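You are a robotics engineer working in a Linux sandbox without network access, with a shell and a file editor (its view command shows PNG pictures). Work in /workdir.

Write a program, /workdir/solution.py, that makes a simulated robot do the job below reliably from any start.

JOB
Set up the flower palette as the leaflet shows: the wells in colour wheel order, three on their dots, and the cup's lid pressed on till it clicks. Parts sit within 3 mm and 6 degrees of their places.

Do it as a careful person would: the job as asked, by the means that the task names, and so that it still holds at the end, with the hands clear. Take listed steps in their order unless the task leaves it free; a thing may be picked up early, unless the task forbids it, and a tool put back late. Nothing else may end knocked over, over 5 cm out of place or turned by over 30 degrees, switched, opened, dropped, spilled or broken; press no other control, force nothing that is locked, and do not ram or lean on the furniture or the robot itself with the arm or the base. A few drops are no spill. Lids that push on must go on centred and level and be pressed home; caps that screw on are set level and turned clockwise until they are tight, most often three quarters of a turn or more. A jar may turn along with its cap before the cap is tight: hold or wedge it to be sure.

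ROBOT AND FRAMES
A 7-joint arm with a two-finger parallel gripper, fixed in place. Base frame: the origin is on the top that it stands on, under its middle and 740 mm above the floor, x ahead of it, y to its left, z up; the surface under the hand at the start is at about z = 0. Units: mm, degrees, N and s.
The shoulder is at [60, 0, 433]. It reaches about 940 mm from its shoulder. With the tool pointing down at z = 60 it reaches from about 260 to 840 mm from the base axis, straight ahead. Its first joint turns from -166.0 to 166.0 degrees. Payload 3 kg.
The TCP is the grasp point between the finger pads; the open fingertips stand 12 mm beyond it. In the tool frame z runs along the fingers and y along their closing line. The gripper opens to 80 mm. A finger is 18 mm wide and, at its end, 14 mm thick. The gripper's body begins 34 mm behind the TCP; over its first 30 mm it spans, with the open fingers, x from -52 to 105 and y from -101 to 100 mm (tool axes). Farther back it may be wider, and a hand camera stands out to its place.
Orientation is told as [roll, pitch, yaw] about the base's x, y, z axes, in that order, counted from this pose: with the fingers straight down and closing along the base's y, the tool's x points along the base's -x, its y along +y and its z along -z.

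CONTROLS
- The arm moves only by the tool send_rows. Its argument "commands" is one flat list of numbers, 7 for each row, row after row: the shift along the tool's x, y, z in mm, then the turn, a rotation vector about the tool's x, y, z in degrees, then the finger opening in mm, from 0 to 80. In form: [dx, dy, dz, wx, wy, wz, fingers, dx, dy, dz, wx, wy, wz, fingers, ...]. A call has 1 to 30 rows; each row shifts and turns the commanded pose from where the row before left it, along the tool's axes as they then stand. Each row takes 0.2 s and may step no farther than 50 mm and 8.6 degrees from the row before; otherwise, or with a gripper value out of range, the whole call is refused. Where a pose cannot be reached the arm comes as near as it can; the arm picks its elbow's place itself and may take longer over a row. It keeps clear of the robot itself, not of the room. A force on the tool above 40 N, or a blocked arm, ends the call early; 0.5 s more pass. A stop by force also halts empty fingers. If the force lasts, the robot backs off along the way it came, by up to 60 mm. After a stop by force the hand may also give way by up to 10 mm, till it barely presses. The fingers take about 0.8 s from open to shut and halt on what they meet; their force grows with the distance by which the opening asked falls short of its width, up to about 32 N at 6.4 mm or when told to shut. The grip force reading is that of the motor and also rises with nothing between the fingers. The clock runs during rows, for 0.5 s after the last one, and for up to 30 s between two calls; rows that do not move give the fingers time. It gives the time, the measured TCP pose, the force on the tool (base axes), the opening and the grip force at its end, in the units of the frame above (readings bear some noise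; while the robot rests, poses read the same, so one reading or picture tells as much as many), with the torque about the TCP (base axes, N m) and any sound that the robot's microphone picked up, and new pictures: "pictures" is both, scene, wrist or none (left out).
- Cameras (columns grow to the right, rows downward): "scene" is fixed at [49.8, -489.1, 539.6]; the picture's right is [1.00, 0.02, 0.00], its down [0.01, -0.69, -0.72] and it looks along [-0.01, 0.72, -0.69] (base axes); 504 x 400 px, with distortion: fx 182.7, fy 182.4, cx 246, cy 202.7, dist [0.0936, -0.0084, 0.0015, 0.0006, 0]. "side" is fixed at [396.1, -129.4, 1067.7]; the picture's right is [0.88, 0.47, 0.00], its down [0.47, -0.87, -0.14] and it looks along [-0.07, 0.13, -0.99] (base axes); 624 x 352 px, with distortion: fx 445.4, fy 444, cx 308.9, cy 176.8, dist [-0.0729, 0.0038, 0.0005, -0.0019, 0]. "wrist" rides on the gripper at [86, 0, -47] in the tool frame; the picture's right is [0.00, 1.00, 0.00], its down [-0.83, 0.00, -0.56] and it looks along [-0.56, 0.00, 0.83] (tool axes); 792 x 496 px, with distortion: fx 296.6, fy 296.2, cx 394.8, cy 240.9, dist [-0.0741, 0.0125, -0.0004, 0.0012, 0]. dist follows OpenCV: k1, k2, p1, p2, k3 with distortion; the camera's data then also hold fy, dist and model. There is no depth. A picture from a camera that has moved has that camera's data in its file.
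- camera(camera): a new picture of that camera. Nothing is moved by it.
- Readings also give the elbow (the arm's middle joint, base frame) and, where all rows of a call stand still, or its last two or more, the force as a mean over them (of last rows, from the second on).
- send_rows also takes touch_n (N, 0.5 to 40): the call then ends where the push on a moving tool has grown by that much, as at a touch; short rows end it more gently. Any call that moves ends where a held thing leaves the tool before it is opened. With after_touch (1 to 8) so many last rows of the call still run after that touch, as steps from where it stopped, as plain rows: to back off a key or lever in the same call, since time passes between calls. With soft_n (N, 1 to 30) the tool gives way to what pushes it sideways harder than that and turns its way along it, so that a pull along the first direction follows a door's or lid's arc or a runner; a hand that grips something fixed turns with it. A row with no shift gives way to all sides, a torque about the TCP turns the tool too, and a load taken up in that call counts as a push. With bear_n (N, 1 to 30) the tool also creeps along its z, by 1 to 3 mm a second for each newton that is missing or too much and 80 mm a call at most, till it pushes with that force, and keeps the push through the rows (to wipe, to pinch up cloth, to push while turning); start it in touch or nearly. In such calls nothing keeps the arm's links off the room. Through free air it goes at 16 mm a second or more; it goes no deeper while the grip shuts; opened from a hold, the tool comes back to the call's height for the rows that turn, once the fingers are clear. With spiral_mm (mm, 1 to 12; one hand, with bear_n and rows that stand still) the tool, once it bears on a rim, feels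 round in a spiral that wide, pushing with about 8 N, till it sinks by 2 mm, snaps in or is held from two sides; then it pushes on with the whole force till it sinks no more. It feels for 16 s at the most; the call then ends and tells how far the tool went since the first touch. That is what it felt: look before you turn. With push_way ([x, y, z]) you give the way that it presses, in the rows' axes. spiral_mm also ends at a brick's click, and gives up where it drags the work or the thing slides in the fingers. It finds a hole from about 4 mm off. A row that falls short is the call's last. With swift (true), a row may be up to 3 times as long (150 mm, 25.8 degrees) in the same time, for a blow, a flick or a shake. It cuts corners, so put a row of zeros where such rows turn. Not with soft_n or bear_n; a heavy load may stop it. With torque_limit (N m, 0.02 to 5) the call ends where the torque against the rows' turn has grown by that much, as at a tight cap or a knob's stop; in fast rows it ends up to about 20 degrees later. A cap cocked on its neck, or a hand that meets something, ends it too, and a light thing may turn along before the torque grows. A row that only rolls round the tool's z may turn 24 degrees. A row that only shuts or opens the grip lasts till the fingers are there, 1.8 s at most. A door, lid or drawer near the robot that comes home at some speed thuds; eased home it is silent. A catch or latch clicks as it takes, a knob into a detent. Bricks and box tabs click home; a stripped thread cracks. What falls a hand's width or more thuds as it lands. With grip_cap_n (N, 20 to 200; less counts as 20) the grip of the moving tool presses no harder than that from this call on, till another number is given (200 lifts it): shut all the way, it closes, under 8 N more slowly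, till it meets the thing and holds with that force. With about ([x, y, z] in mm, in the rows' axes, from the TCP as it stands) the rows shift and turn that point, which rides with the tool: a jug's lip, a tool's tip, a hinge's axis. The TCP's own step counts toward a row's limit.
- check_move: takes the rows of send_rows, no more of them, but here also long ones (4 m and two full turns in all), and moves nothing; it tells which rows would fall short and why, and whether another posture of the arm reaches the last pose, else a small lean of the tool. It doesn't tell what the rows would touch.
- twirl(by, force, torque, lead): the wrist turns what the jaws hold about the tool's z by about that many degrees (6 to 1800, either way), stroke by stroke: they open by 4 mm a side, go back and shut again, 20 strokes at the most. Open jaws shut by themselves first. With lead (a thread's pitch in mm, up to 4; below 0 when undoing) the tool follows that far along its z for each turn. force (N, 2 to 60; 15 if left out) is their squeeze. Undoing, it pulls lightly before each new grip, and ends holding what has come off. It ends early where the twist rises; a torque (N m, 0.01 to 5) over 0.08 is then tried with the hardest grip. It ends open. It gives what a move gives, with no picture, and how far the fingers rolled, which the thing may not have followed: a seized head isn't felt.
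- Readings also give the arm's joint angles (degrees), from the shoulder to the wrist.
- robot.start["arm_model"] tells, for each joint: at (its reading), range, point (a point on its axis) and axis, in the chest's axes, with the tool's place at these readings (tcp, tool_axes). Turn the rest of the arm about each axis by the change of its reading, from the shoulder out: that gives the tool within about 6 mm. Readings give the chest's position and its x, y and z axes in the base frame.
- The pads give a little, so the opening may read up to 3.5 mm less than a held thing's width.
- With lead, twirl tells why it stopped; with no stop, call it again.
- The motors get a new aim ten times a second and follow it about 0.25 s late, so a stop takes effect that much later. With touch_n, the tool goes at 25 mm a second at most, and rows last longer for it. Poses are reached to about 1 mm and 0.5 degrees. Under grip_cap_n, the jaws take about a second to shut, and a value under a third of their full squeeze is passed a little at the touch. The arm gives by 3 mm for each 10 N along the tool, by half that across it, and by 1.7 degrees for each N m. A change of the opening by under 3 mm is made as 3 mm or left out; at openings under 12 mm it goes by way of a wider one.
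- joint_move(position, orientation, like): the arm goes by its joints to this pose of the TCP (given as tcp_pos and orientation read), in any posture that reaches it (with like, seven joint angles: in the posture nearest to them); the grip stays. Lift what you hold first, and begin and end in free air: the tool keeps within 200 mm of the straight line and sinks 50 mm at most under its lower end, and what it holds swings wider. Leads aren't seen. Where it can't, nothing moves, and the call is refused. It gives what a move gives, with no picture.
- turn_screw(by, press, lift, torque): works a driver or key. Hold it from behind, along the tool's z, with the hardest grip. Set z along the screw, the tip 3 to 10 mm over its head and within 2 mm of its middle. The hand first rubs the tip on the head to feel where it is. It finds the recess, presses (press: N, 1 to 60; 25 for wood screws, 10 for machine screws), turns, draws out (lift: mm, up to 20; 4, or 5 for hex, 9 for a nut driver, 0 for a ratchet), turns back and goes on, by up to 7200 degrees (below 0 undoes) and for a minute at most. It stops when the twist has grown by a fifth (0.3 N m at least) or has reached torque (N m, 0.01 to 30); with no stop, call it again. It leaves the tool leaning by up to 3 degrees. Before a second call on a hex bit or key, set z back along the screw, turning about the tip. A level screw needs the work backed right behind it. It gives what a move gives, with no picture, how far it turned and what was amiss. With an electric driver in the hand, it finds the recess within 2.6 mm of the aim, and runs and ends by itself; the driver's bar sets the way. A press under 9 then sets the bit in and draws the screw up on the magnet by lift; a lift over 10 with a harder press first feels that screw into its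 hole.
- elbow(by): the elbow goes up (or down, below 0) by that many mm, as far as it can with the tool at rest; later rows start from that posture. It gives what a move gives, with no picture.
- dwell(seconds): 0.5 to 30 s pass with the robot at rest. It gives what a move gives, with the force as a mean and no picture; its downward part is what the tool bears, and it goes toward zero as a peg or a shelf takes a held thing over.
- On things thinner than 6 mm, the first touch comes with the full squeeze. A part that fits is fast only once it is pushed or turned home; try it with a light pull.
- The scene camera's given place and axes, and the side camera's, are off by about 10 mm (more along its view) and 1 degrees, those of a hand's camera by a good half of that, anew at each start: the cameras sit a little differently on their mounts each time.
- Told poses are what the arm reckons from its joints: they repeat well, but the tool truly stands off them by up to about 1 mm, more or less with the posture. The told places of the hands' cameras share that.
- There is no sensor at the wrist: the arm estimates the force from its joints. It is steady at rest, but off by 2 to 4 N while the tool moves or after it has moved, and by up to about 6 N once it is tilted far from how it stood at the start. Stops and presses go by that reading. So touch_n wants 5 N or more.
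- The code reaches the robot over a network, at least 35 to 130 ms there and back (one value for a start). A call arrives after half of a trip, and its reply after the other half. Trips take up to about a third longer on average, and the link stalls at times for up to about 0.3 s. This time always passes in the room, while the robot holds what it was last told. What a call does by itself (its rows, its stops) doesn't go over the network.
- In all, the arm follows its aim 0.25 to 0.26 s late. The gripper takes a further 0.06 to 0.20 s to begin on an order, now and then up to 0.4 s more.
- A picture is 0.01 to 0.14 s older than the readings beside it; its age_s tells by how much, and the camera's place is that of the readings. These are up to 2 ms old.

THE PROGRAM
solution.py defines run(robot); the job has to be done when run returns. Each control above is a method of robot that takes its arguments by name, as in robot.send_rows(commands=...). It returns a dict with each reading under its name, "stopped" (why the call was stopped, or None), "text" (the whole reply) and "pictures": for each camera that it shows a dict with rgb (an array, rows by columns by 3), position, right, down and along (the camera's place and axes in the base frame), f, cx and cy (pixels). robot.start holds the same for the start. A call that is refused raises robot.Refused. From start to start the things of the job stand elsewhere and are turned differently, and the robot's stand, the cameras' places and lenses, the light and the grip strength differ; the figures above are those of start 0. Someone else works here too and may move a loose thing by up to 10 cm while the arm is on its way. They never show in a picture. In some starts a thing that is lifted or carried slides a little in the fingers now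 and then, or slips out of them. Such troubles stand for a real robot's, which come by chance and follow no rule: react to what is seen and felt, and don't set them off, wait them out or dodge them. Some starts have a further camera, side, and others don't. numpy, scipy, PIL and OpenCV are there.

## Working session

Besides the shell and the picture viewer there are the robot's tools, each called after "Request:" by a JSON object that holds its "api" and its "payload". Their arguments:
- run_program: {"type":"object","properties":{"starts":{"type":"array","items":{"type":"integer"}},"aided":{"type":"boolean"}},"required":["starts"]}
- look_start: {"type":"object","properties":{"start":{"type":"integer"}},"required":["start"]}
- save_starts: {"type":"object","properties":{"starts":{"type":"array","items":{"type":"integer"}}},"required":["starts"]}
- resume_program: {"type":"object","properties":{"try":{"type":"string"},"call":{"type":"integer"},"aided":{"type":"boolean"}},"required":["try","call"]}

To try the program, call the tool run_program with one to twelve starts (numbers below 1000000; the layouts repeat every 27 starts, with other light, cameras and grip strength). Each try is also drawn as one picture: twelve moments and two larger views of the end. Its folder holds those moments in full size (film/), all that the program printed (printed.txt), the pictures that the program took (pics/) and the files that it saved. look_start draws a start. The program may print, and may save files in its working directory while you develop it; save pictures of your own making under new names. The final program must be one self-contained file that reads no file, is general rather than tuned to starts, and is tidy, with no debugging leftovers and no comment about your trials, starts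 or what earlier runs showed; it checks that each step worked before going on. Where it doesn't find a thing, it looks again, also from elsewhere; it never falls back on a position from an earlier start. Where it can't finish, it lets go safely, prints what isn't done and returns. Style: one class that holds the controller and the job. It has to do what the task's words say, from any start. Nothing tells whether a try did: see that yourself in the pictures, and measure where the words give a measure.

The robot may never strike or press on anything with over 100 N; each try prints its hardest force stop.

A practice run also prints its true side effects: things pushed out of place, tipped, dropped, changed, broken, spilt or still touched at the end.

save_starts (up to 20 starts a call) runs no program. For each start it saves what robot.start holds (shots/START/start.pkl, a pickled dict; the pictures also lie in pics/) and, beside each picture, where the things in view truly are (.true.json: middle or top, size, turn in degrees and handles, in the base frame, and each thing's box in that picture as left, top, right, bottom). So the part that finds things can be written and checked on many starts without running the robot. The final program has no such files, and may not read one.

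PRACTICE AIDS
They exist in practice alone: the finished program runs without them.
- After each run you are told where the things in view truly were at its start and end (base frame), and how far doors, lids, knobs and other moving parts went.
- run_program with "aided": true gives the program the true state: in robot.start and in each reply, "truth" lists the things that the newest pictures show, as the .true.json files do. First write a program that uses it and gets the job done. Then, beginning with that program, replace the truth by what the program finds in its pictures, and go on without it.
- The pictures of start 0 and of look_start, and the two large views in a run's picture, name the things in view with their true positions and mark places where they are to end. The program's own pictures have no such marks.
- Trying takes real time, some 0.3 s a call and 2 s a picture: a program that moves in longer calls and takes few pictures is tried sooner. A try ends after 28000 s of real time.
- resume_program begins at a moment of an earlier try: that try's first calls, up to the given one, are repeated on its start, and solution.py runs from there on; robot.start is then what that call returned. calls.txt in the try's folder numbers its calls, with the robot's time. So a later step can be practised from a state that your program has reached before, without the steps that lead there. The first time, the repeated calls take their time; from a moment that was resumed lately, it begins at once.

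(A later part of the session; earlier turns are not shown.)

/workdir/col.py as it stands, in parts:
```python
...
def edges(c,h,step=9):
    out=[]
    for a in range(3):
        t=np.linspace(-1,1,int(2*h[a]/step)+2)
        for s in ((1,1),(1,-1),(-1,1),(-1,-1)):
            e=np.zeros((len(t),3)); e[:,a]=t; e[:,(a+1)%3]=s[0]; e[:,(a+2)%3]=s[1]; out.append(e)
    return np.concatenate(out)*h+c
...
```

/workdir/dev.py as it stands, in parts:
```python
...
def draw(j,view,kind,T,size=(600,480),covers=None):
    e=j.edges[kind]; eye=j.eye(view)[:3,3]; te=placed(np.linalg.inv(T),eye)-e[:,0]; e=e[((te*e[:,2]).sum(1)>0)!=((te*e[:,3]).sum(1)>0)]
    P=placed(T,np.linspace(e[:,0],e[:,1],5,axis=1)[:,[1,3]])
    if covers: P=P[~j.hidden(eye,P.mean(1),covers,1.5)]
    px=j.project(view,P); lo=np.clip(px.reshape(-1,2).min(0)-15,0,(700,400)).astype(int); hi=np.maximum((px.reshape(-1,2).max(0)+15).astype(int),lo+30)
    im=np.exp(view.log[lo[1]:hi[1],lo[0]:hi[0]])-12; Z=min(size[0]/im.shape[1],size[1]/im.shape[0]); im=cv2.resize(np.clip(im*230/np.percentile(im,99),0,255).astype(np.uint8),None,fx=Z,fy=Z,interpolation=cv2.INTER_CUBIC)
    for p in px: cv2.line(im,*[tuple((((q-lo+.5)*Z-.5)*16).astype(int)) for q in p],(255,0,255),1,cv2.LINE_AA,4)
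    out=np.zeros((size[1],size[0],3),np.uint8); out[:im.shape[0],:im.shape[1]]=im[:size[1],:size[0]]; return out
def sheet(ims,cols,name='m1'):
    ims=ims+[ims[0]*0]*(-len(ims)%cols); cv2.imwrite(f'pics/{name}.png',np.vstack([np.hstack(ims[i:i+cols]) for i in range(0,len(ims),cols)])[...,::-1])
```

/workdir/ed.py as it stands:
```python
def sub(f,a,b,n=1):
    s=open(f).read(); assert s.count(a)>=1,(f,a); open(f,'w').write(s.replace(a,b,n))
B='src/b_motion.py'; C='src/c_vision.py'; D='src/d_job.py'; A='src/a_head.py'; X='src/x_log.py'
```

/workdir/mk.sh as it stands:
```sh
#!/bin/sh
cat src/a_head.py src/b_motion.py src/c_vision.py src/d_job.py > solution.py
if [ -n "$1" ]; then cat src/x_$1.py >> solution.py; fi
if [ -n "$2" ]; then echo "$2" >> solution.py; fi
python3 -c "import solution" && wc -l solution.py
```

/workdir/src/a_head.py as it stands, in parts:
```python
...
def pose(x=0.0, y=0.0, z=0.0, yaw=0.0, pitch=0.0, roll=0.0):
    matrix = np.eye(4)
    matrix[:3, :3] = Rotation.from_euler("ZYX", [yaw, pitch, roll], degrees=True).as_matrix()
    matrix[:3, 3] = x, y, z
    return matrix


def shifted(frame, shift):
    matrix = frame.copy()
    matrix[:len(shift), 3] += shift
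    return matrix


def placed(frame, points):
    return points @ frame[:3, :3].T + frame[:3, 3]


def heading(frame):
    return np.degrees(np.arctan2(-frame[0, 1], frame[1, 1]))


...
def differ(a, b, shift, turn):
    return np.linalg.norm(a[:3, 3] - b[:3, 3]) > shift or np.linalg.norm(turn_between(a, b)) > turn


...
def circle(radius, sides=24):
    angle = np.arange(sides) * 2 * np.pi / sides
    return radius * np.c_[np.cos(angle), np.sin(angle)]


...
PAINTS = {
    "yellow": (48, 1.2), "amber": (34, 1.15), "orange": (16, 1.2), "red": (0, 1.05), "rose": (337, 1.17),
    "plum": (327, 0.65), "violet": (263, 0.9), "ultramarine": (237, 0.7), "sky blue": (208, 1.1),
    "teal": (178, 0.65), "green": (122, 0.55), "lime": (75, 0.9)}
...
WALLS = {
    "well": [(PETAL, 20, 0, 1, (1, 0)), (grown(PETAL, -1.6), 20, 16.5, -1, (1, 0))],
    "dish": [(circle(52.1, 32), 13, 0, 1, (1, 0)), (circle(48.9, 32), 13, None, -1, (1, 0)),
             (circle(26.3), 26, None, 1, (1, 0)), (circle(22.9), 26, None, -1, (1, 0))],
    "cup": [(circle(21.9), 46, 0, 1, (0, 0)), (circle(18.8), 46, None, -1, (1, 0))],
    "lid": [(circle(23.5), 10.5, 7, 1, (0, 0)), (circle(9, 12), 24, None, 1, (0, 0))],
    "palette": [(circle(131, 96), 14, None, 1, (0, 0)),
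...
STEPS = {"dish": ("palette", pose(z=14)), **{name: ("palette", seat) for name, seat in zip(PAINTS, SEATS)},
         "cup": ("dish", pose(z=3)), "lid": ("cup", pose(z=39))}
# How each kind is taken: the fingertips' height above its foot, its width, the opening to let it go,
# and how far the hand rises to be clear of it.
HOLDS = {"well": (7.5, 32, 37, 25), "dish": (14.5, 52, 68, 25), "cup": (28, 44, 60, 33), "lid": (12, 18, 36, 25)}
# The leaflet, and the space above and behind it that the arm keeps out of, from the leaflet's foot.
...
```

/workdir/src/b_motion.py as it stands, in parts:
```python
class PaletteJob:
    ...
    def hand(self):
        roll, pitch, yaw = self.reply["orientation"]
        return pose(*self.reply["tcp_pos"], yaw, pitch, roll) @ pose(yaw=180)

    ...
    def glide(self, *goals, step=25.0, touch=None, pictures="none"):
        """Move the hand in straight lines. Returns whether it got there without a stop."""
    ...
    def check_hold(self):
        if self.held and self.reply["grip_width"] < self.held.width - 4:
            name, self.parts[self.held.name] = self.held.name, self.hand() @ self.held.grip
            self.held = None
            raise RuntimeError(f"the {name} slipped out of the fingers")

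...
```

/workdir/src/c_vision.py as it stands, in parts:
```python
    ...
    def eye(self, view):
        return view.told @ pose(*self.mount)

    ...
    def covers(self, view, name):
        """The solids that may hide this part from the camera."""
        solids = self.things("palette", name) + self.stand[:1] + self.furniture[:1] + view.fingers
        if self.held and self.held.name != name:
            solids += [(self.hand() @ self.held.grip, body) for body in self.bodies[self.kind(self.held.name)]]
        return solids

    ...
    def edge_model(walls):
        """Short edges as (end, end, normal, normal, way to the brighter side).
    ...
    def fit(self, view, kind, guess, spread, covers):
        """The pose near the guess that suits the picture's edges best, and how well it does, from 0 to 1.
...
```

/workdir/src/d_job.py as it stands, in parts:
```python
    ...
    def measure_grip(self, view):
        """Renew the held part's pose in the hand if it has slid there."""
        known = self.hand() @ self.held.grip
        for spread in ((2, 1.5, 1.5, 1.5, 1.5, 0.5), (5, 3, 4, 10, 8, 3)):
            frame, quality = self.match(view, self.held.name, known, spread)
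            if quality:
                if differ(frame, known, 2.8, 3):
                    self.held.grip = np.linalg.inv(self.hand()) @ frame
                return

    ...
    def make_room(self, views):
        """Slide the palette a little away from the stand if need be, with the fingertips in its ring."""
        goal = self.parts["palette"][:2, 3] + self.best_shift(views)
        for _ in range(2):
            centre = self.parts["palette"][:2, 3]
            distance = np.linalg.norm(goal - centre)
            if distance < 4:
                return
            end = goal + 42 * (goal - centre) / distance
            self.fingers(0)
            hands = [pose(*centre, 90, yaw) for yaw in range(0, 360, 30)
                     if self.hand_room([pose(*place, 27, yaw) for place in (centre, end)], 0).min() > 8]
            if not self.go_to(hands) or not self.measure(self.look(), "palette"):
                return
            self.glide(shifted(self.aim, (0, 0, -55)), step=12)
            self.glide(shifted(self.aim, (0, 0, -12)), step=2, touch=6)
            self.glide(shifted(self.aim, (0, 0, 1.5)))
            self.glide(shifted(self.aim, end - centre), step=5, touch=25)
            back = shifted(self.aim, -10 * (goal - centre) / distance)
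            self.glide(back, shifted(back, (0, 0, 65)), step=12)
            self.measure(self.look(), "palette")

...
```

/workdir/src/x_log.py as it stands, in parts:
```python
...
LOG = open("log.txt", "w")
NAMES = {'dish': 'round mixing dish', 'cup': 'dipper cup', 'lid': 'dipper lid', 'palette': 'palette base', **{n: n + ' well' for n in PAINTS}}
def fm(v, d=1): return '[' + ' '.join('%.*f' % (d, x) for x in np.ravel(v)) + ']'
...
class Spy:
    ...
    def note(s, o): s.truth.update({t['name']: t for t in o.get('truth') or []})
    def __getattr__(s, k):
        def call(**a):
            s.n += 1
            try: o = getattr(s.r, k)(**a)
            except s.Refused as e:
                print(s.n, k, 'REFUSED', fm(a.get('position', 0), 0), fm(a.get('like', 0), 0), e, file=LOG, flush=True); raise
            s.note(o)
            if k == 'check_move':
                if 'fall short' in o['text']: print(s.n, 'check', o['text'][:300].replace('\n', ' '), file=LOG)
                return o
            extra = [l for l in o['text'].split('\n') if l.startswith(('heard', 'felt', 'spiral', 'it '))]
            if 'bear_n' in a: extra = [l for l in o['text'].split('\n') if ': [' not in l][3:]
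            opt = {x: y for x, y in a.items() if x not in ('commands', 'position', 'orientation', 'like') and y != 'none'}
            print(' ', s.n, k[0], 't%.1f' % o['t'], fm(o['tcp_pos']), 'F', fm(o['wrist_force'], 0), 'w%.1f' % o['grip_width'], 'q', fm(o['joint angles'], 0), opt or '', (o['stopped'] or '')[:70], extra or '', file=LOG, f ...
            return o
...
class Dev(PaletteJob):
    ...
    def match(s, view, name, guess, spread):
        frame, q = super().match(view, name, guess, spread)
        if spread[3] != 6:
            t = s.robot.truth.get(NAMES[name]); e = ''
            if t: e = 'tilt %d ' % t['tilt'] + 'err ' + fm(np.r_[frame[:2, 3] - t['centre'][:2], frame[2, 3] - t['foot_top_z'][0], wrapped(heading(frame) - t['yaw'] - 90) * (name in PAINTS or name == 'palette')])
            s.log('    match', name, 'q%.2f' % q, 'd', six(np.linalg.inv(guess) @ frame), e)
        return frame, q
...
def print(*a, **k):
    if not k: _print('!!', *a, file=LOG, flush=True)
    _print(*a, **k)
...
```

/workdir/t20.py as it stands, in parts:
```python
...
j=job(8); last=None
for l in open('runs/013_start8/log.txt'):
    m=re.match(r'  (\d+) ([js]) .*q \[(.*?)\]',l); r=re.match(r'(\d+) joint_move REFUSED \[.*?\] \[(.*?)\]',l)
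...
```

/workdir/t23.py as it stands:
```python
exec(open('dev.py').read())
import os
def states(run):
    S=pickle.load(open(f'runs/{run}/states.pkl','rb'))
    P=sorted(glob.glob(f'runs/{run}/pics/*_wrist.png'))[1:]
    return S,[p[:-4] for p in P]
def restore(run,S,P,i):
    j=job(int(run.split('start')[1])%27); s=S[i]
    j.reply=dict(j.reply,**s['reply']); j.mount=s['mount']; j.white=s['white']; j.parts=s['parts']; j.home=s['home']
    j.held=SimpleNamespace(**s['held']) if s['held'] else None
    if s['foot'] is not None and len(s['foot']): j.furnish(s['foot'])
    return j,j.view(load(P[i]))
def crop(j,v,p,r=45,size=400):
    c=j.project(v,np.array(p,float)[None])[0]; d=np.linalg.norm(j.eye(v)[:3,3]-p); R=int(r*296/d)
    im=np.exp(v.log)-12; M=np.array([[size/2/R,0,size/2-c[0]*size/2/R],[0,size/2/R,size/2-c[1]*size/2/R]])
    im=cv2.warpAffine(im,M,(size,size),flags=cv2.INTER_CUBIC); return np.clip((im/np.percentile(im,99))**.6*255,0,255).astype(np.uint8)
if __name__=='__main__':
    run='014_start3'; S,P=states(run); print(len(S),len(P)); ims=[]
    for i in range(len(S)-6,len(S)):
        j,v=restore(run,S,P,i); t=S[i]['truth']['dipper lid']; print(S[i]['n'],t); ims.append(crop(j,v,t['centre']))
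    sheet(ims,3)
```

View /workdir/pics/m1.png

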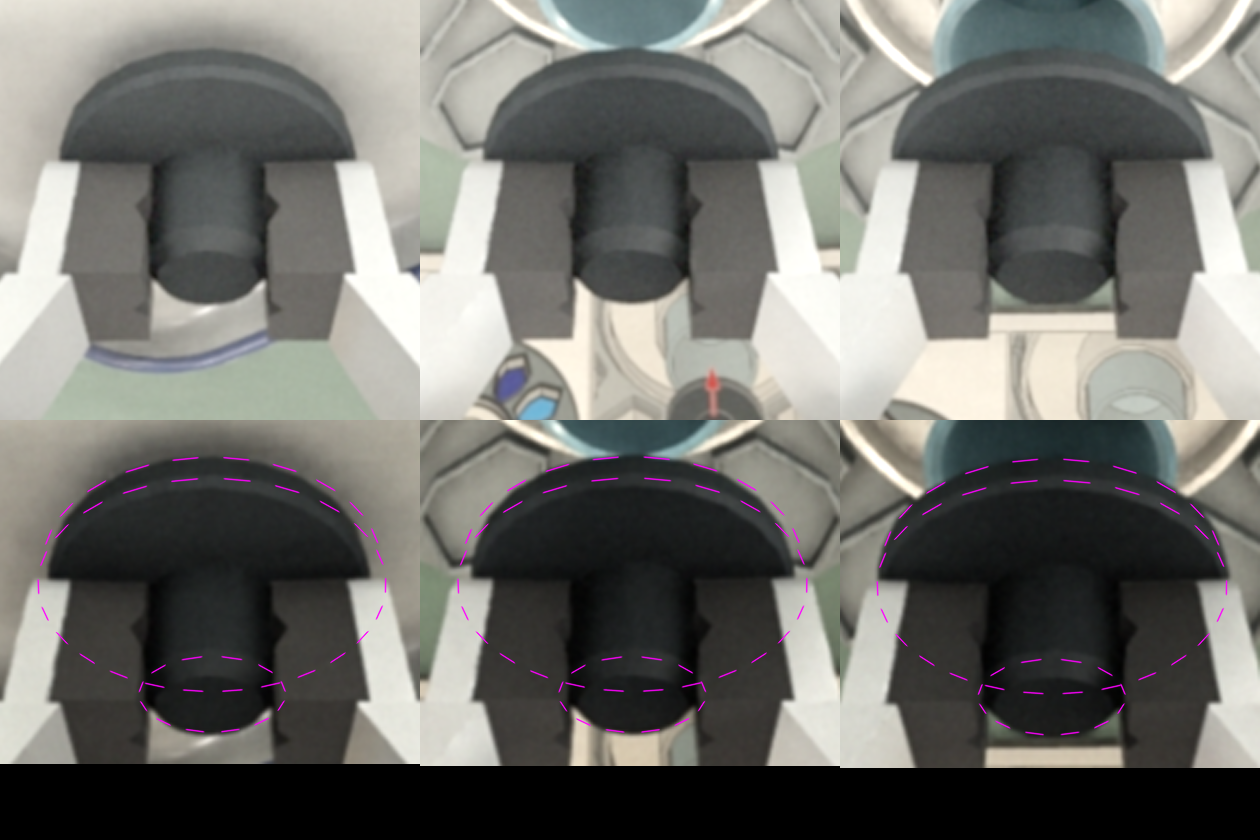

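```bash
cd /workdir; awk '/SHIFT/{c++} /PLAN cup/{c=0} c==1' runs/014_start19/log.txt | cut -c1-190 | grep -v pictures; echo; awk '/PLAN lid/{c++} c>=2' runs/014_start0/log.txt | cut -c1-150 | grep -v pictures | head -50
```

```text
SHIFT [18.4 -18.4]
  15 s t28.0 [278.6 -168.3 162.5] F [0 0 -0] w0.0 q [-42 4 10 163 -33 37 -14]   
  16 j t31.4 [220.5 -193.9 90.2] F [-1 2 -0] w0.0 q [-59 27 -4 151 -140 -3 -13]   
    match palette q0.54 d [-0.0 0.5 -0.2 -0.1 0.1 0.3] tilt 0 err [0.7 0.5 -0.2 0.4]
  18 s t34.0 [220.4 -193.8 35.1] F [-1 2 0] w0.0 q [-69 38 5 146 -144 5 -11]   
  19 s t36.1 [220.2 -194.0 26.9] F [-1 0 -0] w0.0 q [-70 40 6 145 -144 6 -11] {'touch_n': 6} stopped in row 7: the force on the tool passed its limit at 40 N (the  
  20 s t37.0 [220.2 -194.2 28.5] F [-0 0 -1] w0.0 q [-70 40 6 145 -144 6 -11]   
  21 s t39.8 [248.7 -221.3 28.9] F [-1 1 1] w0.0 q [-61 41 -0 139 -137 -1 -15] {'touch_n': 25} stopped in row 11: the force on the tool changed by as much as was ask 
  22 s t41.8 [241.1 -214.7 93.6] F [0 1 1] w0.0 q [-51 28 -11 147 -134 -7 -17]   
    match palette q0.55 d [5.0 0.2 -0.2 -0.0 0.1 0.3] tilt 0 err [0.5 0.2 -0.4 0.4]
  24 s t43.6 [241.1 -214.8 93.3] F [0 1 1] w0.0 q [-51 28 -11 147 -134 -7 -17]   
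  25 j t44.7 [223.9 -196.5 90.3] F [-1 0 -0] w0.0 q [-60 27 -4 151 -137 -3 -16]   
    match palette q0.54 d [-0.0 -0.3 0.1 0.0 0.1 0.4] tilt 0 err [0.3 -0.0 -0.3 0.4]
  27 s t47.3 [224.3 -196.4 35.0] F [-1 1 0] w0.0 q [-68 38 5 145 -144 5 -10]   
  28 s t49.4 [224.7 -197.0 27.0] F [-1 1 0] w0.0 q [-68 40 5 144 -144 6 -10] {'touch_n': 6} stopped in row 7: the force on the tool changed by as much as was aske 
  29 s t50.2 [224.5 -196.7 28.5] F [-1 1 0] w0.0 q [-68 40 5 145 -144 5 -10]   
  30 s t53.4 [265.8 -240.6 27.6] F [-6 8 -1] w0.0 q [-56 42 -5 135 -135 -5 -15] {'touch_n': 25}  
  31 s t55.4 [260.6 -235.9 93.4] F [-1 1 0] w0.0 q [-42 31 -18 142 -133 -12 -14]   
    match palette q0.00 d [-3.6 0.6 -2.7 5.9 -0.8 0.4] tilt 0 err [-18.0 19.9 -3.0 7.4]
    spot palette [240.3 -214.1 -0.4 -43.5 0.0 0.0]
PLAN dish [-2.4 0.0 28.9 0.0 -20.0 0.0] cost 143  0.6s
  33 s t58.6 [260.6 -236.0 93.1] F [-1 1 0] w68.0 q [-42 31 -18 142 -133 -12 -14]   
  34 j t60.7 [222.1 -282.1 91.2] F [-2 2 -0] w68.0 q [-53 26 -18 154 -81 -4 -33]   
  35 j t62.1 [173.8 -321.9 90.1] F [0 0 -0] w68.0 q [-73 24 -4 154 -60 9 -17]   
  36 j t63.7 [116.2 -352.7 87.2] F [-1 1 0] w68.0 q [-80 25 -1 150 -26 19 -10]   
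  37 j t65.2 [50.3 -373.2 85.7] F [-1 1 -0] w68.0 q [-88 27 -3 143 3 30 -3]   
    match dish q0.72 d [-0.6 0.4 -0.2 0.0 0.5 -0.1] tilt 0 err [-0.0 -0.6 0.0 -0.0]
  40 s t67.3 [50.5 -374.3 57.3] F [-0 1 1] w68.0 q [-88 33 -3 141 3 26 -4]   
    match dish q0.68 d [0.2 -0.2 0.0 -0.0 0.5 -0.0] tilt 0 err [0.2 -0.4 0.0 -0.0]
  42 s t69.2 [50.5 -374.1 57.5] F [-0 1 1] w68.0 q [-88 32 -3 141 3 26 -4]   
  43 s t71.2 [49.6 -373.5 32.8] F [-1 2 0] w68.0 q [-88 37 -3 139 4 24 -4] {'touch_n': 7}  
  44 s t72.7 [50.1 -373.7 32.7] F [-1 2 1] w52.8 q [-88 37 -3 139 4 24 -4]   
    match dish q0.63 d [-0.3 -0.1 0.3 -0.0 0.7 -0.0] tilt 0 err [0.2 -0.6 0.3 -0.0]
    grip [-2.3 0.0 28.7 0.0 -20.0 0.0]
  46 s t75.4 [50.7 -373.4 81.8] F [-1 1 -0] w0.0 q [-87 28 -4 143 4 29 -4]  stopped in row 6: the held thing left the tool; the commanded pose is  
!! dish: the dish slipped out of the fingers
PLAN dish [-2.4 0.0 28.9 0.0 -20.0 0.0] cost 85  0.6s
  47 s t77.4 [50.7 -373.4 81.6] F [-1 1 -0] w67.9 q [-87 28 -4 143 4 28 -4]   
  48 j t78.5 [50.9 -373.5 135.0] F [-0 2 1] w67.9 q [-85 18 -5 146 2 35 -3]   
    match dish q0.00 d [3.5 -1.0 -0.4 -0.0 0.9 0.7] tilt 0 err [2.7 2.3 48.8 -0.0]
    spot dish [49.3 -370.3 4.5 -0.0 -0.0 -0.0]
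!! dish: it stands differently than it seemed
PLAN dish [-2.4 0.0 28.9 0.0 -20.0 0.0] cost 85  0.6s
  51 s t81.8 [50.8 -373.6 134.9] F [-0 2 0] w67.9 q [-85 18 -5 146 2 36 -3]   
  52 j t82.8 [49.7 -372.3 86.3] F [0 1 -0] w67.9 q [-88 27 -3 144 2 29 -3]   
    match dish q0.73 d [-0.3 -0.2 -0.5 0.0 0.6 -0.2] tilt 0 err [0.5 -0.5 -0.0 -0.0]
  55 s t85.0 [49.3 -372.9 58.2] F [-1 1 0] w67.9 q [-88 32 -3 142 3 26 -4]   
    match dish q0.68 d [-0.2 -0.2 0.1 0.0 0.5 -0.0] tilt 0 err [0.7 -0.7 0.1 -0.0]
  57 s t86.7 [49.3 -372.9 58.4] F [-1 1 -0] w67.9 q [-88 32 -3 142 3 26 -4]   
  58 s t88.7 [49.6 -372.3 33.0] F [-1 3 -0] w67.9 q [-88 37 -3 140 4 23 -4] {'touch_n': 7}  
  59 s t90.4 [49.5 -372.3 33.1] F [-1 3 0] w52.7 q [-88 37 -3 140 4 23 -4]   
    match dish q0.64 d [0.1 0.1 0.2 -0.0 0.6 0.0] tilt 0 err [0.4 -0.6 0.3 -0.0]
    grip [-1.6 0.0 29.0 0.0 -20.0 0.0]
  61 s t93.1 [50.4 -372.0 85.7] F [-1 2 -3] w52.7 q [-87 27 -4 144 3 29 -4]   
  62 j t95.4 [241.4 -214.3 96.0] F [-1 1 -2] w52.4 q [-47 19 -2 160 -4 21 -2]   
    match dish q0.66 d [0.2 0.7 -0.1 -0.0 0.4 0.1] tilt 0 err [0.3 -0.9 0.7 -0.0]
    grip [-1.6 0.0 29.0 0.0 -20.0 0.0]
    match palette q0.61 d [0.5 -0.8 -0.4 -0.0 -0.3 0.0] tilt 0 err [0.2 -1.0 -0.8 0.5]
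  65 s t97.7 [241.5 -215.9 66.5] F [-1 -0 -1] w52.4 q [-47 26 -2 158 -3 16 -2]   
    match dish q0.67 d [0.5 0.5 0.0 -0.0 0.5 0.1] tilt 0 err [0.5 0.2 0.8 -0.0]
    grip [-1.6 0.0 29.0 0.0 -20.0 0.0]
    match palette q0.55 d [0.1 0.4 0.4 0.0 -0.3 0.0] tilt 0 err [0.5 -0.8 -0.5 0.5]
    goal [241.6 -215.8 42.6]
  67 s t99.4 [241.3 -215.8 66.8] F [-1 -1 -1] w52.4 q [-47 26 -2 158 -3 16 -2]   
  68 s t100.9 [242.0 -215.6 53.4] F [-1 0 -1] w52.4 q [-47 29 -2 156 -3 14 -2] {'touch_n': 7}  
  69 s t103.0 [242.1 -216.4 43.4] F [-2 1 7] w52.4 q [-47 32 -2 156 -3 13 -2] {'touch_n': 6} stopped in row 8: the force on the tool changed by as much as was aske 
INSERT dish [-0.8 0.1 0.8 -0.0 0.0 0.0]
  70 s t104.0 [242.1 -216.4 43.4] F [-1 1 -0] w68.4 q [-47 32 -2 156 -3 13 -2]   
  71 s t105.8 [241.3 -215.5 95.4] F [-1 1 1] w68.4 q [-46 20 -3 160 -3 21 -2]   
    match palette q0.60 d [0.1 -0.0 -0.4 -0.0 -0.3 0.0] tilt 0 err [0.6 -0.8 -0.8 0.5]
    match dish q0.76 d [0.6 0.4 -0.3 -0.0 0.5 0.2] tilt 0 err [0.2 -0.2 0.1 -0.0]
HOME dish True [0.1 -0.6 0.9 180.0 0.5 0.2]

PLAN lid [0.0 0.0 24.0 0.0 0.0 0.0] cost 238  0.3s
  90 s t122.0 [383.5 -57.9 169.0] F [-1 1 0] w35.6 q [-17 4 6 162 3 23 6]   
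  91 j t123.9 [352.0 -44.7 137.2] F [0 0 0] w35.6 q [8 11 -4 168 49 1 1]   
    match lid q0.51 d [-2.4 -0.2 1.1 0.0 -0.8 -0.4] tilt 12 err [-0.1 -0.1 6.5 -0.0]
  94 s t126.0 [354.2 -46.3 110.3] F [-2 -1 0] w35.6 q [-9 20 14 163 61 -5 -10]   
    match lid q0.54 d [0.8 0.1 0.7 0.0 0.5 0.2] tilt 12 err [-0.7 0.3 7.3 -0.0]
  96 s t127.6 [353.5 -45.3 111.3] F [-1 -1 1] w35.6 q [-9 19 14 164 61 -5 -10]   
  97 s t129.5 [353.8 -45.5 85.8] F [-0 -1 -1] w35.6 q [-22 28 25 161 59 -13 -12] {'touch_n': 7}  
  98 s t130.7 [353.9 -45.4 85.8] F [-0 -0 -1] w16.9 q [-22 28 25 161 59 -13 -12]   
    match lid q0.55 d [-2.4 -0.0 -1.5 -0.0 -4.4 0.1] tilt 9 err [0.4 -0.9 4.7 -0.0]
    grip [4.1 0.1 24.8 -0.0 4.4 -0.1]
  100 s t133.3 [353.0 -46.0 138.9] F [-1 1 -0] w16.9 q [10 11 -6 168 48 2 2]   
  101 j t135.3 [353.9 -46.7 138.1] F [-1 -1 0] w16.9 q [7 11 -3 168 50 0 -42]   
  102 j t137.3 [355.1 -47.3 137.4] F [-1 1 1] w16.9 q [6 12 -1 166 59 1 -91]   
  103 j t138.9 [356.3 -47.7 136.7] F [1 0 0] w16.9 q [1 11 2 167 53 2 -131]   
  104 j t140.4 [357.4 -48.2 136.0] F [-0 1 -2] w16.9 q [-2 11 1 167 38 5 -161]   
  105 j t141.8 [358.2 -49.0 135.4] F [-1 1 -1] w16.9 q [-2 10 -4 168 14 6 -183]   
    match lid q0.56 d [1.7 0.3 -0.2 -0.0 -0.1 0.1] tilt 4 err [0.2 -0.1 2.5 -0.0]
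    grip [4.1 0.1 24.8 -0.0 4.4 -0.1]
    match cup q0.74 d [-1.1 -1.6 -0.1 0.0 0.1 0.3] tilt 0 err [1.0 -0.9 0.3 -0.0]
  108 s t143.8 [359.7 -47.3 107.1] F [0 0 0] w16.9 q [-7 18 2 166 16 1 -186]   
    match lid q0.55 d [0.7 0.3 -0.3 -0.0 -0.1 -0.1] tilt 4 err [-0.5 -0.3 2.2 -0.0]
    grip [4.1 0.1 24.8 -0.0 4.4 -0.1]
    match cup q0.63 d [-0.1 -0.5 0.7 0.0 -0.1 -0.1] tilt 0 err [1.2 -0.5 1.0 -0.0]
    goal [360.2 -47.6 82.8]
  110 s t145.5 [359.7 -47.4 107.3] F [0 0 0] w16.9 q [-7 18 2 166 16 1 -186]   
  111 s t146.8 [359.9 -47.2 94.1] F [-1 0 1] w16.9 q [-9 21 4 165 16 -2 -186] {'touch_n': 7}  
  112 s t148.5 [360.9 -48.0 88.5] F [-1 0 1] w16.9 q [-9 23 4 164 16 -2 -186] {'touch_n': 6} stopped in row 6: the force on the tool changed by as muc
INSERT lid [0.8 -0.2 5.7 0.0 0.0 0.0]
  113 s t151.1 [361.0 -48.0 88.1] F [-1 0 5] w16.9 q [-11 23 5 164 15 -3 -185] {'touch_n': 29} stopped in row 10: the force on the tool changed by as 
  114 s t152.0 [360.1 -48.1 88.1] F [-0 0 1] w35.6 q [-9 23 3 164 15 -3 -185]   
  115 s t153.6 [360.2 -47.0 135.2] F [-0 0 0] w35.6 q [-2 10 -4 168 12 6 -182]   
    match palette q0.56 d [0.3 0.3 0.1 -0.1 0.2 -0.1] tilt 0 err [0.9 -1.0 -0.6 0.1]
    match lid q0.48 d [0.5 0.8 -1.4 -0.0 -0.3 0.4] tilt 14 err [0.1 -0.2 6.8 -0.0]
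HOME lid False [-0.6 -0.5 3.8 -179.8 -0.3 0.4]
  117 j t159.9 [385.6 -56.4 169.3] F [-2 1 -0] w35.6 q [-14 5 4 162 4 24 6]   
    match palette q0.58 d [-0.4 -0.1 -0.5 0.0 -0.2 0.2] tilt 0 err [0.6 -0.8 -1.1 0.2]
    match lid q0.53 d [1.1 0.4 2.0 -0.0 -0.7 0.2] tilt 14 err [1.2 -0.1 8.8 -0.0]
HOME lid False [-2.7 -1.0 6.3 -179.8 -0.7 0.2]
PLAN lid [0.0 0.0 24.0 0.0 0.0 0.0] cost 231  0.3s
  119 s t161.9 [385.7 -56.4 169.3] F [-1 1 0] w35.6 q [-14 5 4 162 4 24 6]   
  120 j t163.8 [359.0 -46.0 141.3] F [1 1 1] w35.6 q [-30 10 9 168 -44 2 9]   
    match lid q0.00 d [0.5 0.1 2.1 -0.0 1.7 -0.1] tilt 14 err [0.8 -0.3 10.9 0.0]
  123 j t167.4 [415.1 -46.0 198.4] F [-2 2 3] w35.6 q [-16 9 9 145 -5 53 -2]   
  125 j t170.0 [495.3 -78.5 197.7] F [-0 2 2] w35.6 q [-13 19 -1 130 12 58 13]   
  127 j t172.8 [414.3 34.5 198.5] F [-2 2 1] w35.6 q [3 9 -0 146 8 52 7]   
  129 j t175.8 [308.5 -85.6 198.1] F [-0 2 0] w35.6 q [-24 -4 1 164 14 46 10]   
  131 j t178.7 [412.2 -155.4 198.2] F [-1 3 2] w35.6 q [-24 13 0 140 -2 55 -2]   
  133 j t182.0 [571.4 162.3 207.0] F [-1 1 1] w35.6 q [16 23 1 122 2 45 10]   
  135 j t187.1 [138.5 -312.7 196.0] F [-0 2 0] w35.6 q [-81 5 3 152 7 50 6]   
```

```bash
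cd /workdir; cat > t24.py <<'E'
exec(open('t23.py').read().split("if __name__")[0])
NAMES = {'dish': 'round mixing dish', 'cup': 'dipper cup', 'lid': 'dipper lid', 'palette': 'palette base', **{n: n + ' well' for n in PAINTS}}
data=[]
for run in ['013_start8','014_start0','014_start3','014_start19']:
    S,P=states(run)
    for i,s in enumerate(S):
        if s['caller'] not in ('take','put','install') : continue
        j,v=restore(run,S,P,i)
        for n in ('cup','lid','dish'):
            t=s['truth'].get(NAMES[n])
            if not t or t['tilt']>1 and not j.held: continue
            if j.held and j.held.name==n: continue
            z={4:4,18:17.5,14:14,57:56.5}.get(int(t['foot_top_z'][0]))
            if z is None: continue
            T=pose(*t['centre'][:2],z); L=placed(np.linalg.inv(j.hand()),T[:3,3])
            if np.hypot(L[0],L[1])>45: continue
            data.append((run,s['n'],n,j,v,T))
def ev(kind,show=False):
    out=[]
    for run,k,n,j,v,T in data:
        if n!=kind: continue
        j.edges[kind]=j.edge_model(WALLS[kind])
        f,q=j.fit(v,kind,T,np.array((3,3,2,0,.5,.5)),j.covers(v,n))
        e=j.hand()[:3,:3].T@(f[:3,3]-T[:3,3]); r=np.linalg.norm(j.eye(v)[:3,3]-T[:3,3])
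        out.append([*e,f[2,3]-T[2,3],q])
        if show: print(run,k,n,'z%.0f r%.0f'%(T[2,3],r),np.round(out[-1],2))
    return np.array(out)
if __name__=='__main__':
    for k in ('cup','lid','dish'): o=ev(k,k=='cup'); print(k,o.mean(0).round(2),o.std(0).round(2))
    ims=[draw(j,v,n,j.fit(v,n,T,np.array((3,3,2,0,.5,.5)),j.covers(v,n))[0],(420,420),j.covers(v,n)) for run,k,n,j,v,T in data if n=='cup' and run=='014_start3']
    sheet(ims[:6],3)
E
python3 t24.py 2>&1 | grep -v Warn
```

```text
013_start8 318 cup z4 r169 [1.84 0.15 0.11 1.14 0.76]
013_start8 320 cup z4 r143 [ 1.69  0.21 -0.14  0.85  0.75]
013_start8 609 cup z4 r186 [ 0.01 -1.31  1.04  0.98  0.75]
013_start8 611 cup z4 r164 [-0.14 -1.37  1.06  0.94  0.73]
013_start8 628 cup z18 r190 [ 0.91 -0.75  1.66  1.87  0.79]
013_start8 643 cup z18 r209 [ 0.83 -0.65  1.87  2.04  0.76]
013_start8 645 cup z18 r183 [ 0.41 -0.91  1.14  1.22  0.72]
013_start8 652 cup z18 r209 [0. 0. 0. 0. 0.]
014_start0 43 cup z4 r184 [ 1.06 -0.66  0.56  0.9   0.66]
014_start0 45 cup z4 r162 [ 0.99 -0.11  0.96  1.24  0.69]
014_start0 62 cup z18 r188 [0.67 0.17 1.66 1.79 0.72]
014_start0 78 cup z18 r192 [-0.01  0.17  1.15  1.15  0.73]
014_start0 80 cup z18 r167 [0.35 0.02 1.02 1.05 0.69]
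014_start0 87 cup z18 r190 [0. 0. 0. 0. 0.]
014_start0 93 cup z18 r189 [0. 0. 0. 0. 0.]
014_start0 95 cup z18 r164 [0. 0. 0. 0. 0.]
014_start0 99 cup z18 r144 [0. 0. 0. 0. 0.]
014_start0 107 cup z18 r183 [ 1.1  -0.6   0.8   0.72  0.73]
014_start0 109 cup z18 r161 [ 1.15 -0.24  1.56  1.47  0.63]
014_start0 116 cup z18 r185 [0. 0. 0. 0. 0.]
014_start0 122 cup z18 r189 [0. 0. 0. 0. 0.]
014_start3 43 cup z4 r182 [0.63 0.77 0.56 0.74 0.7 ]
014_start3 45 cup z4 r158 [0.7  0.67 0.65 0.85 0.71]
014_start3 62 cup z18 r184 [ 0.81 -0.79  0.95  1.16  0.73]
014_start3 77 cup z18 r188 [ 0.82 -0.52  1.23  1.3   0.74]
014_start3 79 cup z18 r163 [ 0.87 -0.48  0.8   0.87  0.71]
014_start3 86 cup z18 r182 [0. 0. 0. 0. 0.]
014_start19 76 cup z4 r199 [-0.22 -1.01  1.21  1.07  0.72]
014_start19 78 cup z4 r176 [-0.44 -0.93  1.16  0.94  0.72]
014_start19 95 cup z18 r201 [1.31 0.06 1.03 1.42 0.77]
014_start19 110 cup z18 r206 [ 1.34 -0.32  1.15  1.25  0.75]
014_start19 112 cup z18 r182 [ 1.08 -0.22  1.63  1.7   0.76]
014_start19 119 cup z18 r203 [0. 0. 0. 0. 0.]
cup [ 0.54 -0.26  0.75  0.87  0.53] [0.59 0.5  0.61 0.61 0.32]
lid [-0.68 -0.42 -0.42 -0.43  0.71] [0.64 0.61 0.4  0.39 0.03]
dish [ 0.01 -0.17  0.37  0.31  0.72] [0.52 0.53 0.25 0.26 0.06]
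Traceback (most recent call last):
  File "/workdir/t24.py", line 30, in <module>
    ims=[draw(j,v,n,j.fit(v,n,T,np.array((3,3,2,0,.5,.5)),j.covers(v,n))[0],(420,420),j.covers(v,n)) for run,k,n,j,v,T in data if n=='cup' and run=='014_start3']
         ~~~~^^^^^^^^^^^^^^^^^^^^^^^^^^^^^^^^^^^^^^^^^^^^^^^^^^^^^^^^^^^^^^^^^^^^^^^^^^^^^^^^^^^^^^^
  File "<string>", line 17, in draw
ValueError: zero-size array to reduction operation minimum which has no identity
```

View /workdir/pics/m1.png

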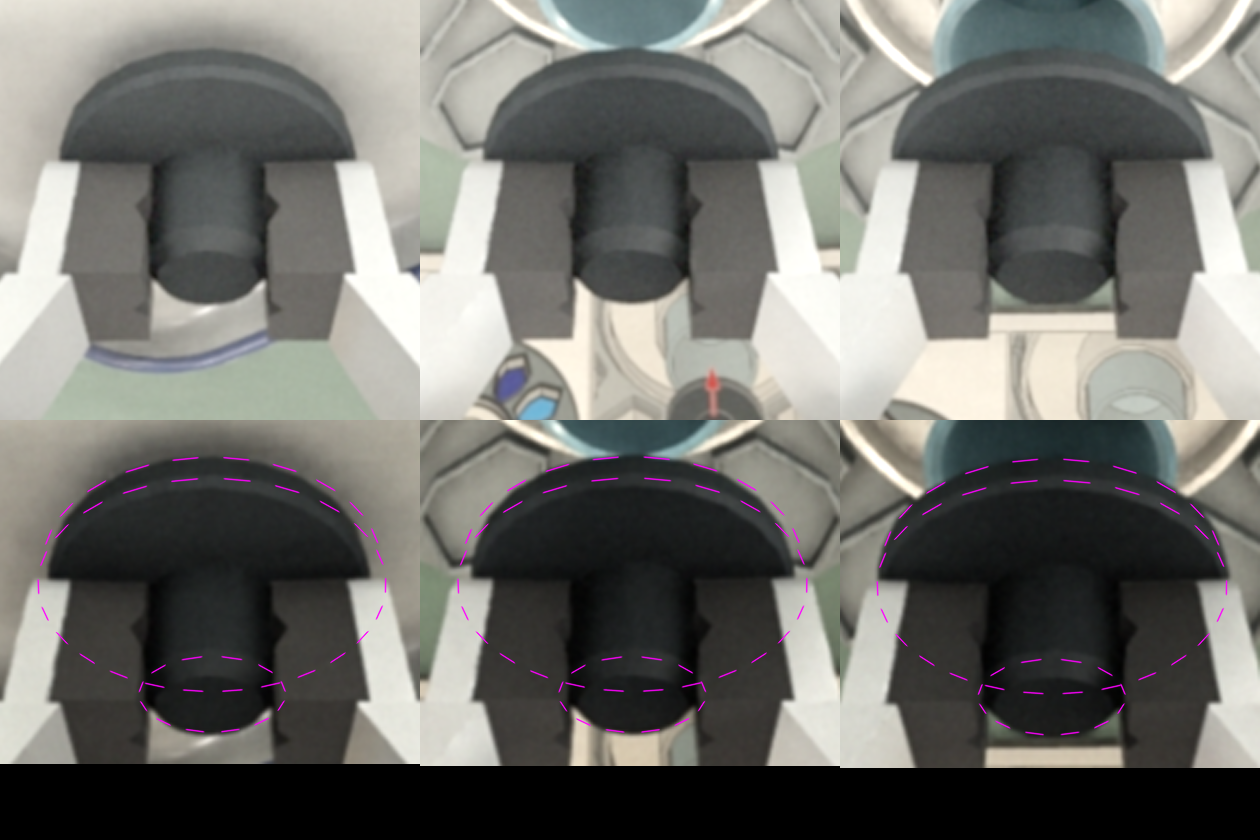

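```bash
cd /workdir; python3 - <<'E' 2>&1 | grep -v Warn
exec(open('t24.py').read().split("if __name__=='__main__':\n    for k")[0])
def rep(k,tag):
    o=ev(k); o=o[o[:,4]>0]; print(k,tag,len(o),o.mean(0).round(2),o.std(0).round(2))
for ro,ri,h in ((21.9,18.8,46),(22.1,19,46),(22.2,19,46),(22.2,19.1,46),(22,19,46.5),(22,19.2,46),(22.3,18.8,46)):
    WALLS['cup']=[(circle(ro), h, 0, 1, (0, 0)), (circle(ri), h, None, -1, (1, 0))]; rep('cup',(ro,ri,h))
for r,t,f,k,kh in ((23.5,10.5,7,9,24),(23.35,10.5,7,9,24),(23.35,10,7,9,24),(23.35,10.5,7,8.5,24),(23.35,10,7,8,25),(23.35,10,7,7.5,25),(23.2,10.5,7,9,23.5),(23.35,10.5,7.5,9,23.5),(23.35,10.5,6.5,9,23.5)):
    WALLS['lid']=[(circle(r), t, f, 1, (0, 0)), (circle(k, 12), kh, None, 1, (0, 0))]; rep('lid',(r,t,f,k,kh))
for a,b in ((52.1,48.9),(52.3,49.1),(52.2,49)):
    WALLS['dish'][:2]=[(circle(a, 32), 13, 0, 1, (1, 0)), (circle(b, 32), 13, None, -1, (1, 0))]; rep('dish',(a,b))
E
```

```text
cup (21.9, 18.8, 46) 24 [ 0.74 -0.36  1.03  1.19  0.73] [0.57 0.56 0.46 0.35 0.04]
cup (22.1, 19, 46) 23 [-0.08 -0.35  0.07  0.09  0.72] [0.69 0.58 0.51 0.38 0.04]
cup (22.2, 19, 46) 23 [-0.4  -0.36 -0.27 -0.31  0.73] [0.77 0.57 0.5  0.36 0.04]
cup (22.2, 19.1, 46) 24 [-0.54 -0.39 -0.38 -0.46  0.72] [0.76 0.57 0.59 0.47 0.04]
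cup (22, 19, 46.5) 23 [ 0.07 -0.35 -0.06 -0.03  0.7 ] [0.67 0.57 0.59 0.5  0.04]
cup (22, 19.2, 46) 24 [-0.03 -0.37  0.13  0.15  0.63] [0.69 0.57 0.89 0.87 0.04]
cup (22.3, 18.8, 46) 24 [-0.42 -0.39 -0.23 -0.29  0.71] [0.88 0.56 0.71 0.61 0.04]
lid (23.5, 10.5, 7, 9, 24) 9 [-0.68 -0.42 -0.42 -0.43  0.71] [0.64 0.61 0.4  0.39 0.03]
lid (23.35, 10.5, 7, 9, 24) 9 [-0.11 -0.42  0.21  0.25  0.71] [0.67 0.6  0.49 0.53 0.04]
lid (23.35, 10, 7, 9, 24) 9 [-0.03 -0.42  0.64  0.68  0.7 ] [0.77 0.6  0.53 0.57 0.05]
lid (23.35, 10.5, 7, 8.5, 24) 9 [ 0.06 -0.42  0.36  0.4   0.65] [0.68 0.61 0.47 0.48 0.04]
lid (23.35, 10, 7, 8, 25) 9 [ 0.24 -0.43  1.01  1.05  0.67] [0.67 0.61 0.46 0.48 0.02]
lid (23.35, 10, 7, 7.5, 25) 9 [ 0.31 -0.41  1.07  1.12  0.73] [0.61 0.6  0.3  0.34 0.03]
lid (23.2, 10.5, 7, 9, 23.5) 9 [ 0.53 -0.41  1.01  1.08  0.74] [0.57 0.59 0.35 0.43 0.02]
lid (23.35, 10.5, 7.5, 9, 23.5) 9 [ 0.27 -0.41  0.61  0.66  0.75] [0.57 0.59 0.33 0.38 0.02]
lid (23.35, 10.5, 6.5, 9, 23.5) 9 [-0.18 -0.42  0.25  0.27  0.69] [0.61 0.6  0.36 0.39 0.03]
dish (52.1, 48.9) 46 [ 0.01 -0.17  0.37  0.31  0.72] [0.52 0.53 0.25 0.26 0.06]
dish (52.3, 49.1) 46 [-0.39 -0.18 -0.13 -0.26  0.72] [0.55 0.54 0.26 0.27 0.06]
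dish (52.2, 49) 46 [-0.18 -0.17  0.13  0.03  0.72] [0.54 0.53 0.27 0.28 0.06]
```

```bash
cd /workdir; python3 - <<'E'
from ed import *
sub(A,'(circle(52.1, 32), 13, 0, 1, (1, 0)), (circle(48.9, 32), 13','(circle(52.2, 32), 13, 0, 1, (1, 0)), (circle(49, 32), 13')
sub(A,'[(circle(21.9), 46, 0, 1, (0, 0)), (circle(18.8), 46','[(circle(22.1), 46, 0, 1, (0, 0)), (circle(19), 46')
sub(A,'[(circle(23.5), 10.5, 7, 1, (0, 0)), (circle(9, 12), 24,','[(circle(23.4), 10.5, 7.2, 1, (0, 0)), (circle(9, 12), 23.6,')
sub(A,'"cup": ("dish", pose(z=3))','"cup": ("dish", pose(z=3.5))')
sub(A,'"lid": (12, 18, 36, 25)','"lid": (12.5, 17, 36, 25)')
sub(D,'''        """Renew the held part's pose in the hand if it has slid there."""
        known = self.hand() @ self.held.grip
        for spread in ((2, 1.5, 1.5, 1.5, 1.5, 0.5), (5, 3, 4, 10, 8, 3)):
            frame, quality = self.match(view, self.held.name, known, spread)
            if quality:
                if differ(frame, known, 2.8, 3):
''','''        """Renew the held part's pose in the hand if it has slid there. The lid gives in the grip."""
        name, known = self.held.name, self.hand() @ self.held.grip
        squash = np.diag([1, min(self.reply["grip_width"] / 16.9, 1) if name == "lid" else 1, 1, 1])
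        for spread in ((2, 1, 1.5, 1.5, 1.5, 0.5), (5, 3, 4, 10, 8, 3)):
            frame, quality = self.match(view, name, known @ squash, spread)
            if quality:
                frame = known @ np.linalg.inv(known @ squash) @ frame
                if differ(frame, known, 2.8, 3):
''')
sub(B,'''            name, self.parts[self.held.name] = self.held.name, self.hand() @ self.held.grip
            self.held = None
''','''            name, frame, self.held = self.held.name, self.hand() @ self.held.grip, None
            self.parts[name] = pose(*frame[:2, 3], 4, heading(frame))
''')
sub(D,'''            self.glide(shifted(self.aim, (0, 0, -55)), step=12)
            self.glide(shifted(self.aim, (0, 0, -12)), step=2, touch=6)
            self.glide(shifted(self.aim, (0, 0, 1.5)))
            self.glide(shifted(self.aim, end - centre), step=5, touch=25)
''','''            self.glide(shifted(self.aim, (0, 0, -52)), step=12)
            if not self.glide(shifted(self.aim, (0, 0, self.parts["palette"][2, 3] - 9.3)), step=1.2, touch=6):
                self.glide(shifted(self.aim, (0, 0, 1.5)))
            self.glide(shifted(self.aim, 33 * (goal - centre) / distance), step=8)
            self.glide(shifted(self.aim, end - self.aim[:2, 3]), step=2)
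''')
sub(X,"""            s.note(o)
            if k == 'check_move'""","""            s.note(o)
            if 'heard' in o['text']: print('HEARD', {x: o[x] for x in o if 'hear' in x or 'sound' in x}, file=LOG)
            if k == 'check_move'""")
sub(X,"""(o['stopped'] or '')[:70], extra or ''""","""(o['stopped'] or '').replace('the force on the tool changed by as much as was asked', 'touch').split('; the comm')[0][:200], extra or ''""")
E
./mk.sh log "ONLY=['dish','cup','lid']"
```

```text
1203 solution.py
```

Request:
{"api": "run_program", "payload": {"starts": [19], "aided": true}}

```text
start 19: the program ran to its end; ended at 143 s after 97 calls; force stops 0; side effects: none; picture: runs/015_start19/film.png
truly, at the start (base frame, mm): palette base middle [220.0, -194.0, 10.0], turned -133.0 degrees; yellow well middle [428.0, 3.0, 14.0], turned -147.0 degrees; amber well middle [-84.0, -325.0, 14.0], turned -131.0 degrees; orange well middle [277.0, 147.0, 10.0], turned -81.0 degrees; red well middle [436.0, -110.0, 14.0], turned -136.0 degrees; rose well middle [480.0, 56.0, 14.0], turned -124.0 degrees; plum well middle [541.0, -5.0, 14.0], turned -137.0 degrees; violet well middle [-132.0, -381.0, 14.0], turned -121.0 degrees; ultramarine well middle [419.0, 117.0, 14.0], turned -138.0 degrees; sky blue well middle [375.0, -49.0, 14.0], turned -126.0 degrees; teal well middle [-35.0, -269.0, 14.0], turned -135.0 degrees; green well middle [315.0, 12.0, 14.0], turned -127.0 degrees; lime well middle [489.0, -57.0, 14.0], turned -140.0 degrees; round mixing dish middle [50.0, -371.0, 17.0], turned 49.0 degrees; dipper cup middle [-58.0, -434.0, 27.0], turned 49.0 degrees; dipper lid middle [5.0, -488.0, 17.0], turned 49.0 degrees
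truly, at the end (base frame, mm): palette base middle [240.0, -211.0, 10.0], turned -132.0 degrees; yellow well middle [428.0, 3.0, 14.0], turned -147.0 degrees; amber well middle [-84.0, -325.0, 14.0], turned -131.0 degrees; orange well middle [277.0, 147.0, 10.0], turned -81.0 degrees; red well middle [436.0, -110.0, 14.0], turned -136.0 degrees; rose well middle [480.0, 56.0, 14.0], turned -124.0 degrees; plum well middle [541.0, -5.0, 14.0], turned -137.0 degrees; violet well middle [-132.0, -381.0, 14.0], turned -121.0 degrees; ultramarine well middle [419.0, 117.0, 14.0], turned -138.0 degrees; sky blue well middle [375.0, -49.0, 14.0], turned -126.0 degrees; teal well middle [-35.0, -269.0, 14.0], turned -135.0 degrees; green well middle [315.0, 12.0, 14.0], turned -127.0 degrees; lime well middle [489.0, -57.0, 14.0], turned -140.0 degrees; round mixing dish middle [239.0, -212.0, 27.0], turned 97.0 degrees; dipper cup middle [238.0, -212.0, 41.0], turned 97.0 degrees; dipper lid middle [238.0, -212.0, 70.0], turned 152.0 degrees
not done: ['yellow', 'amber', 'orange', 'red', 'rose', 'plum', 'violet', 'ultramarine', 'sky blue', 'teal', 'green', 'lime']
t 143.4 calls 97
```

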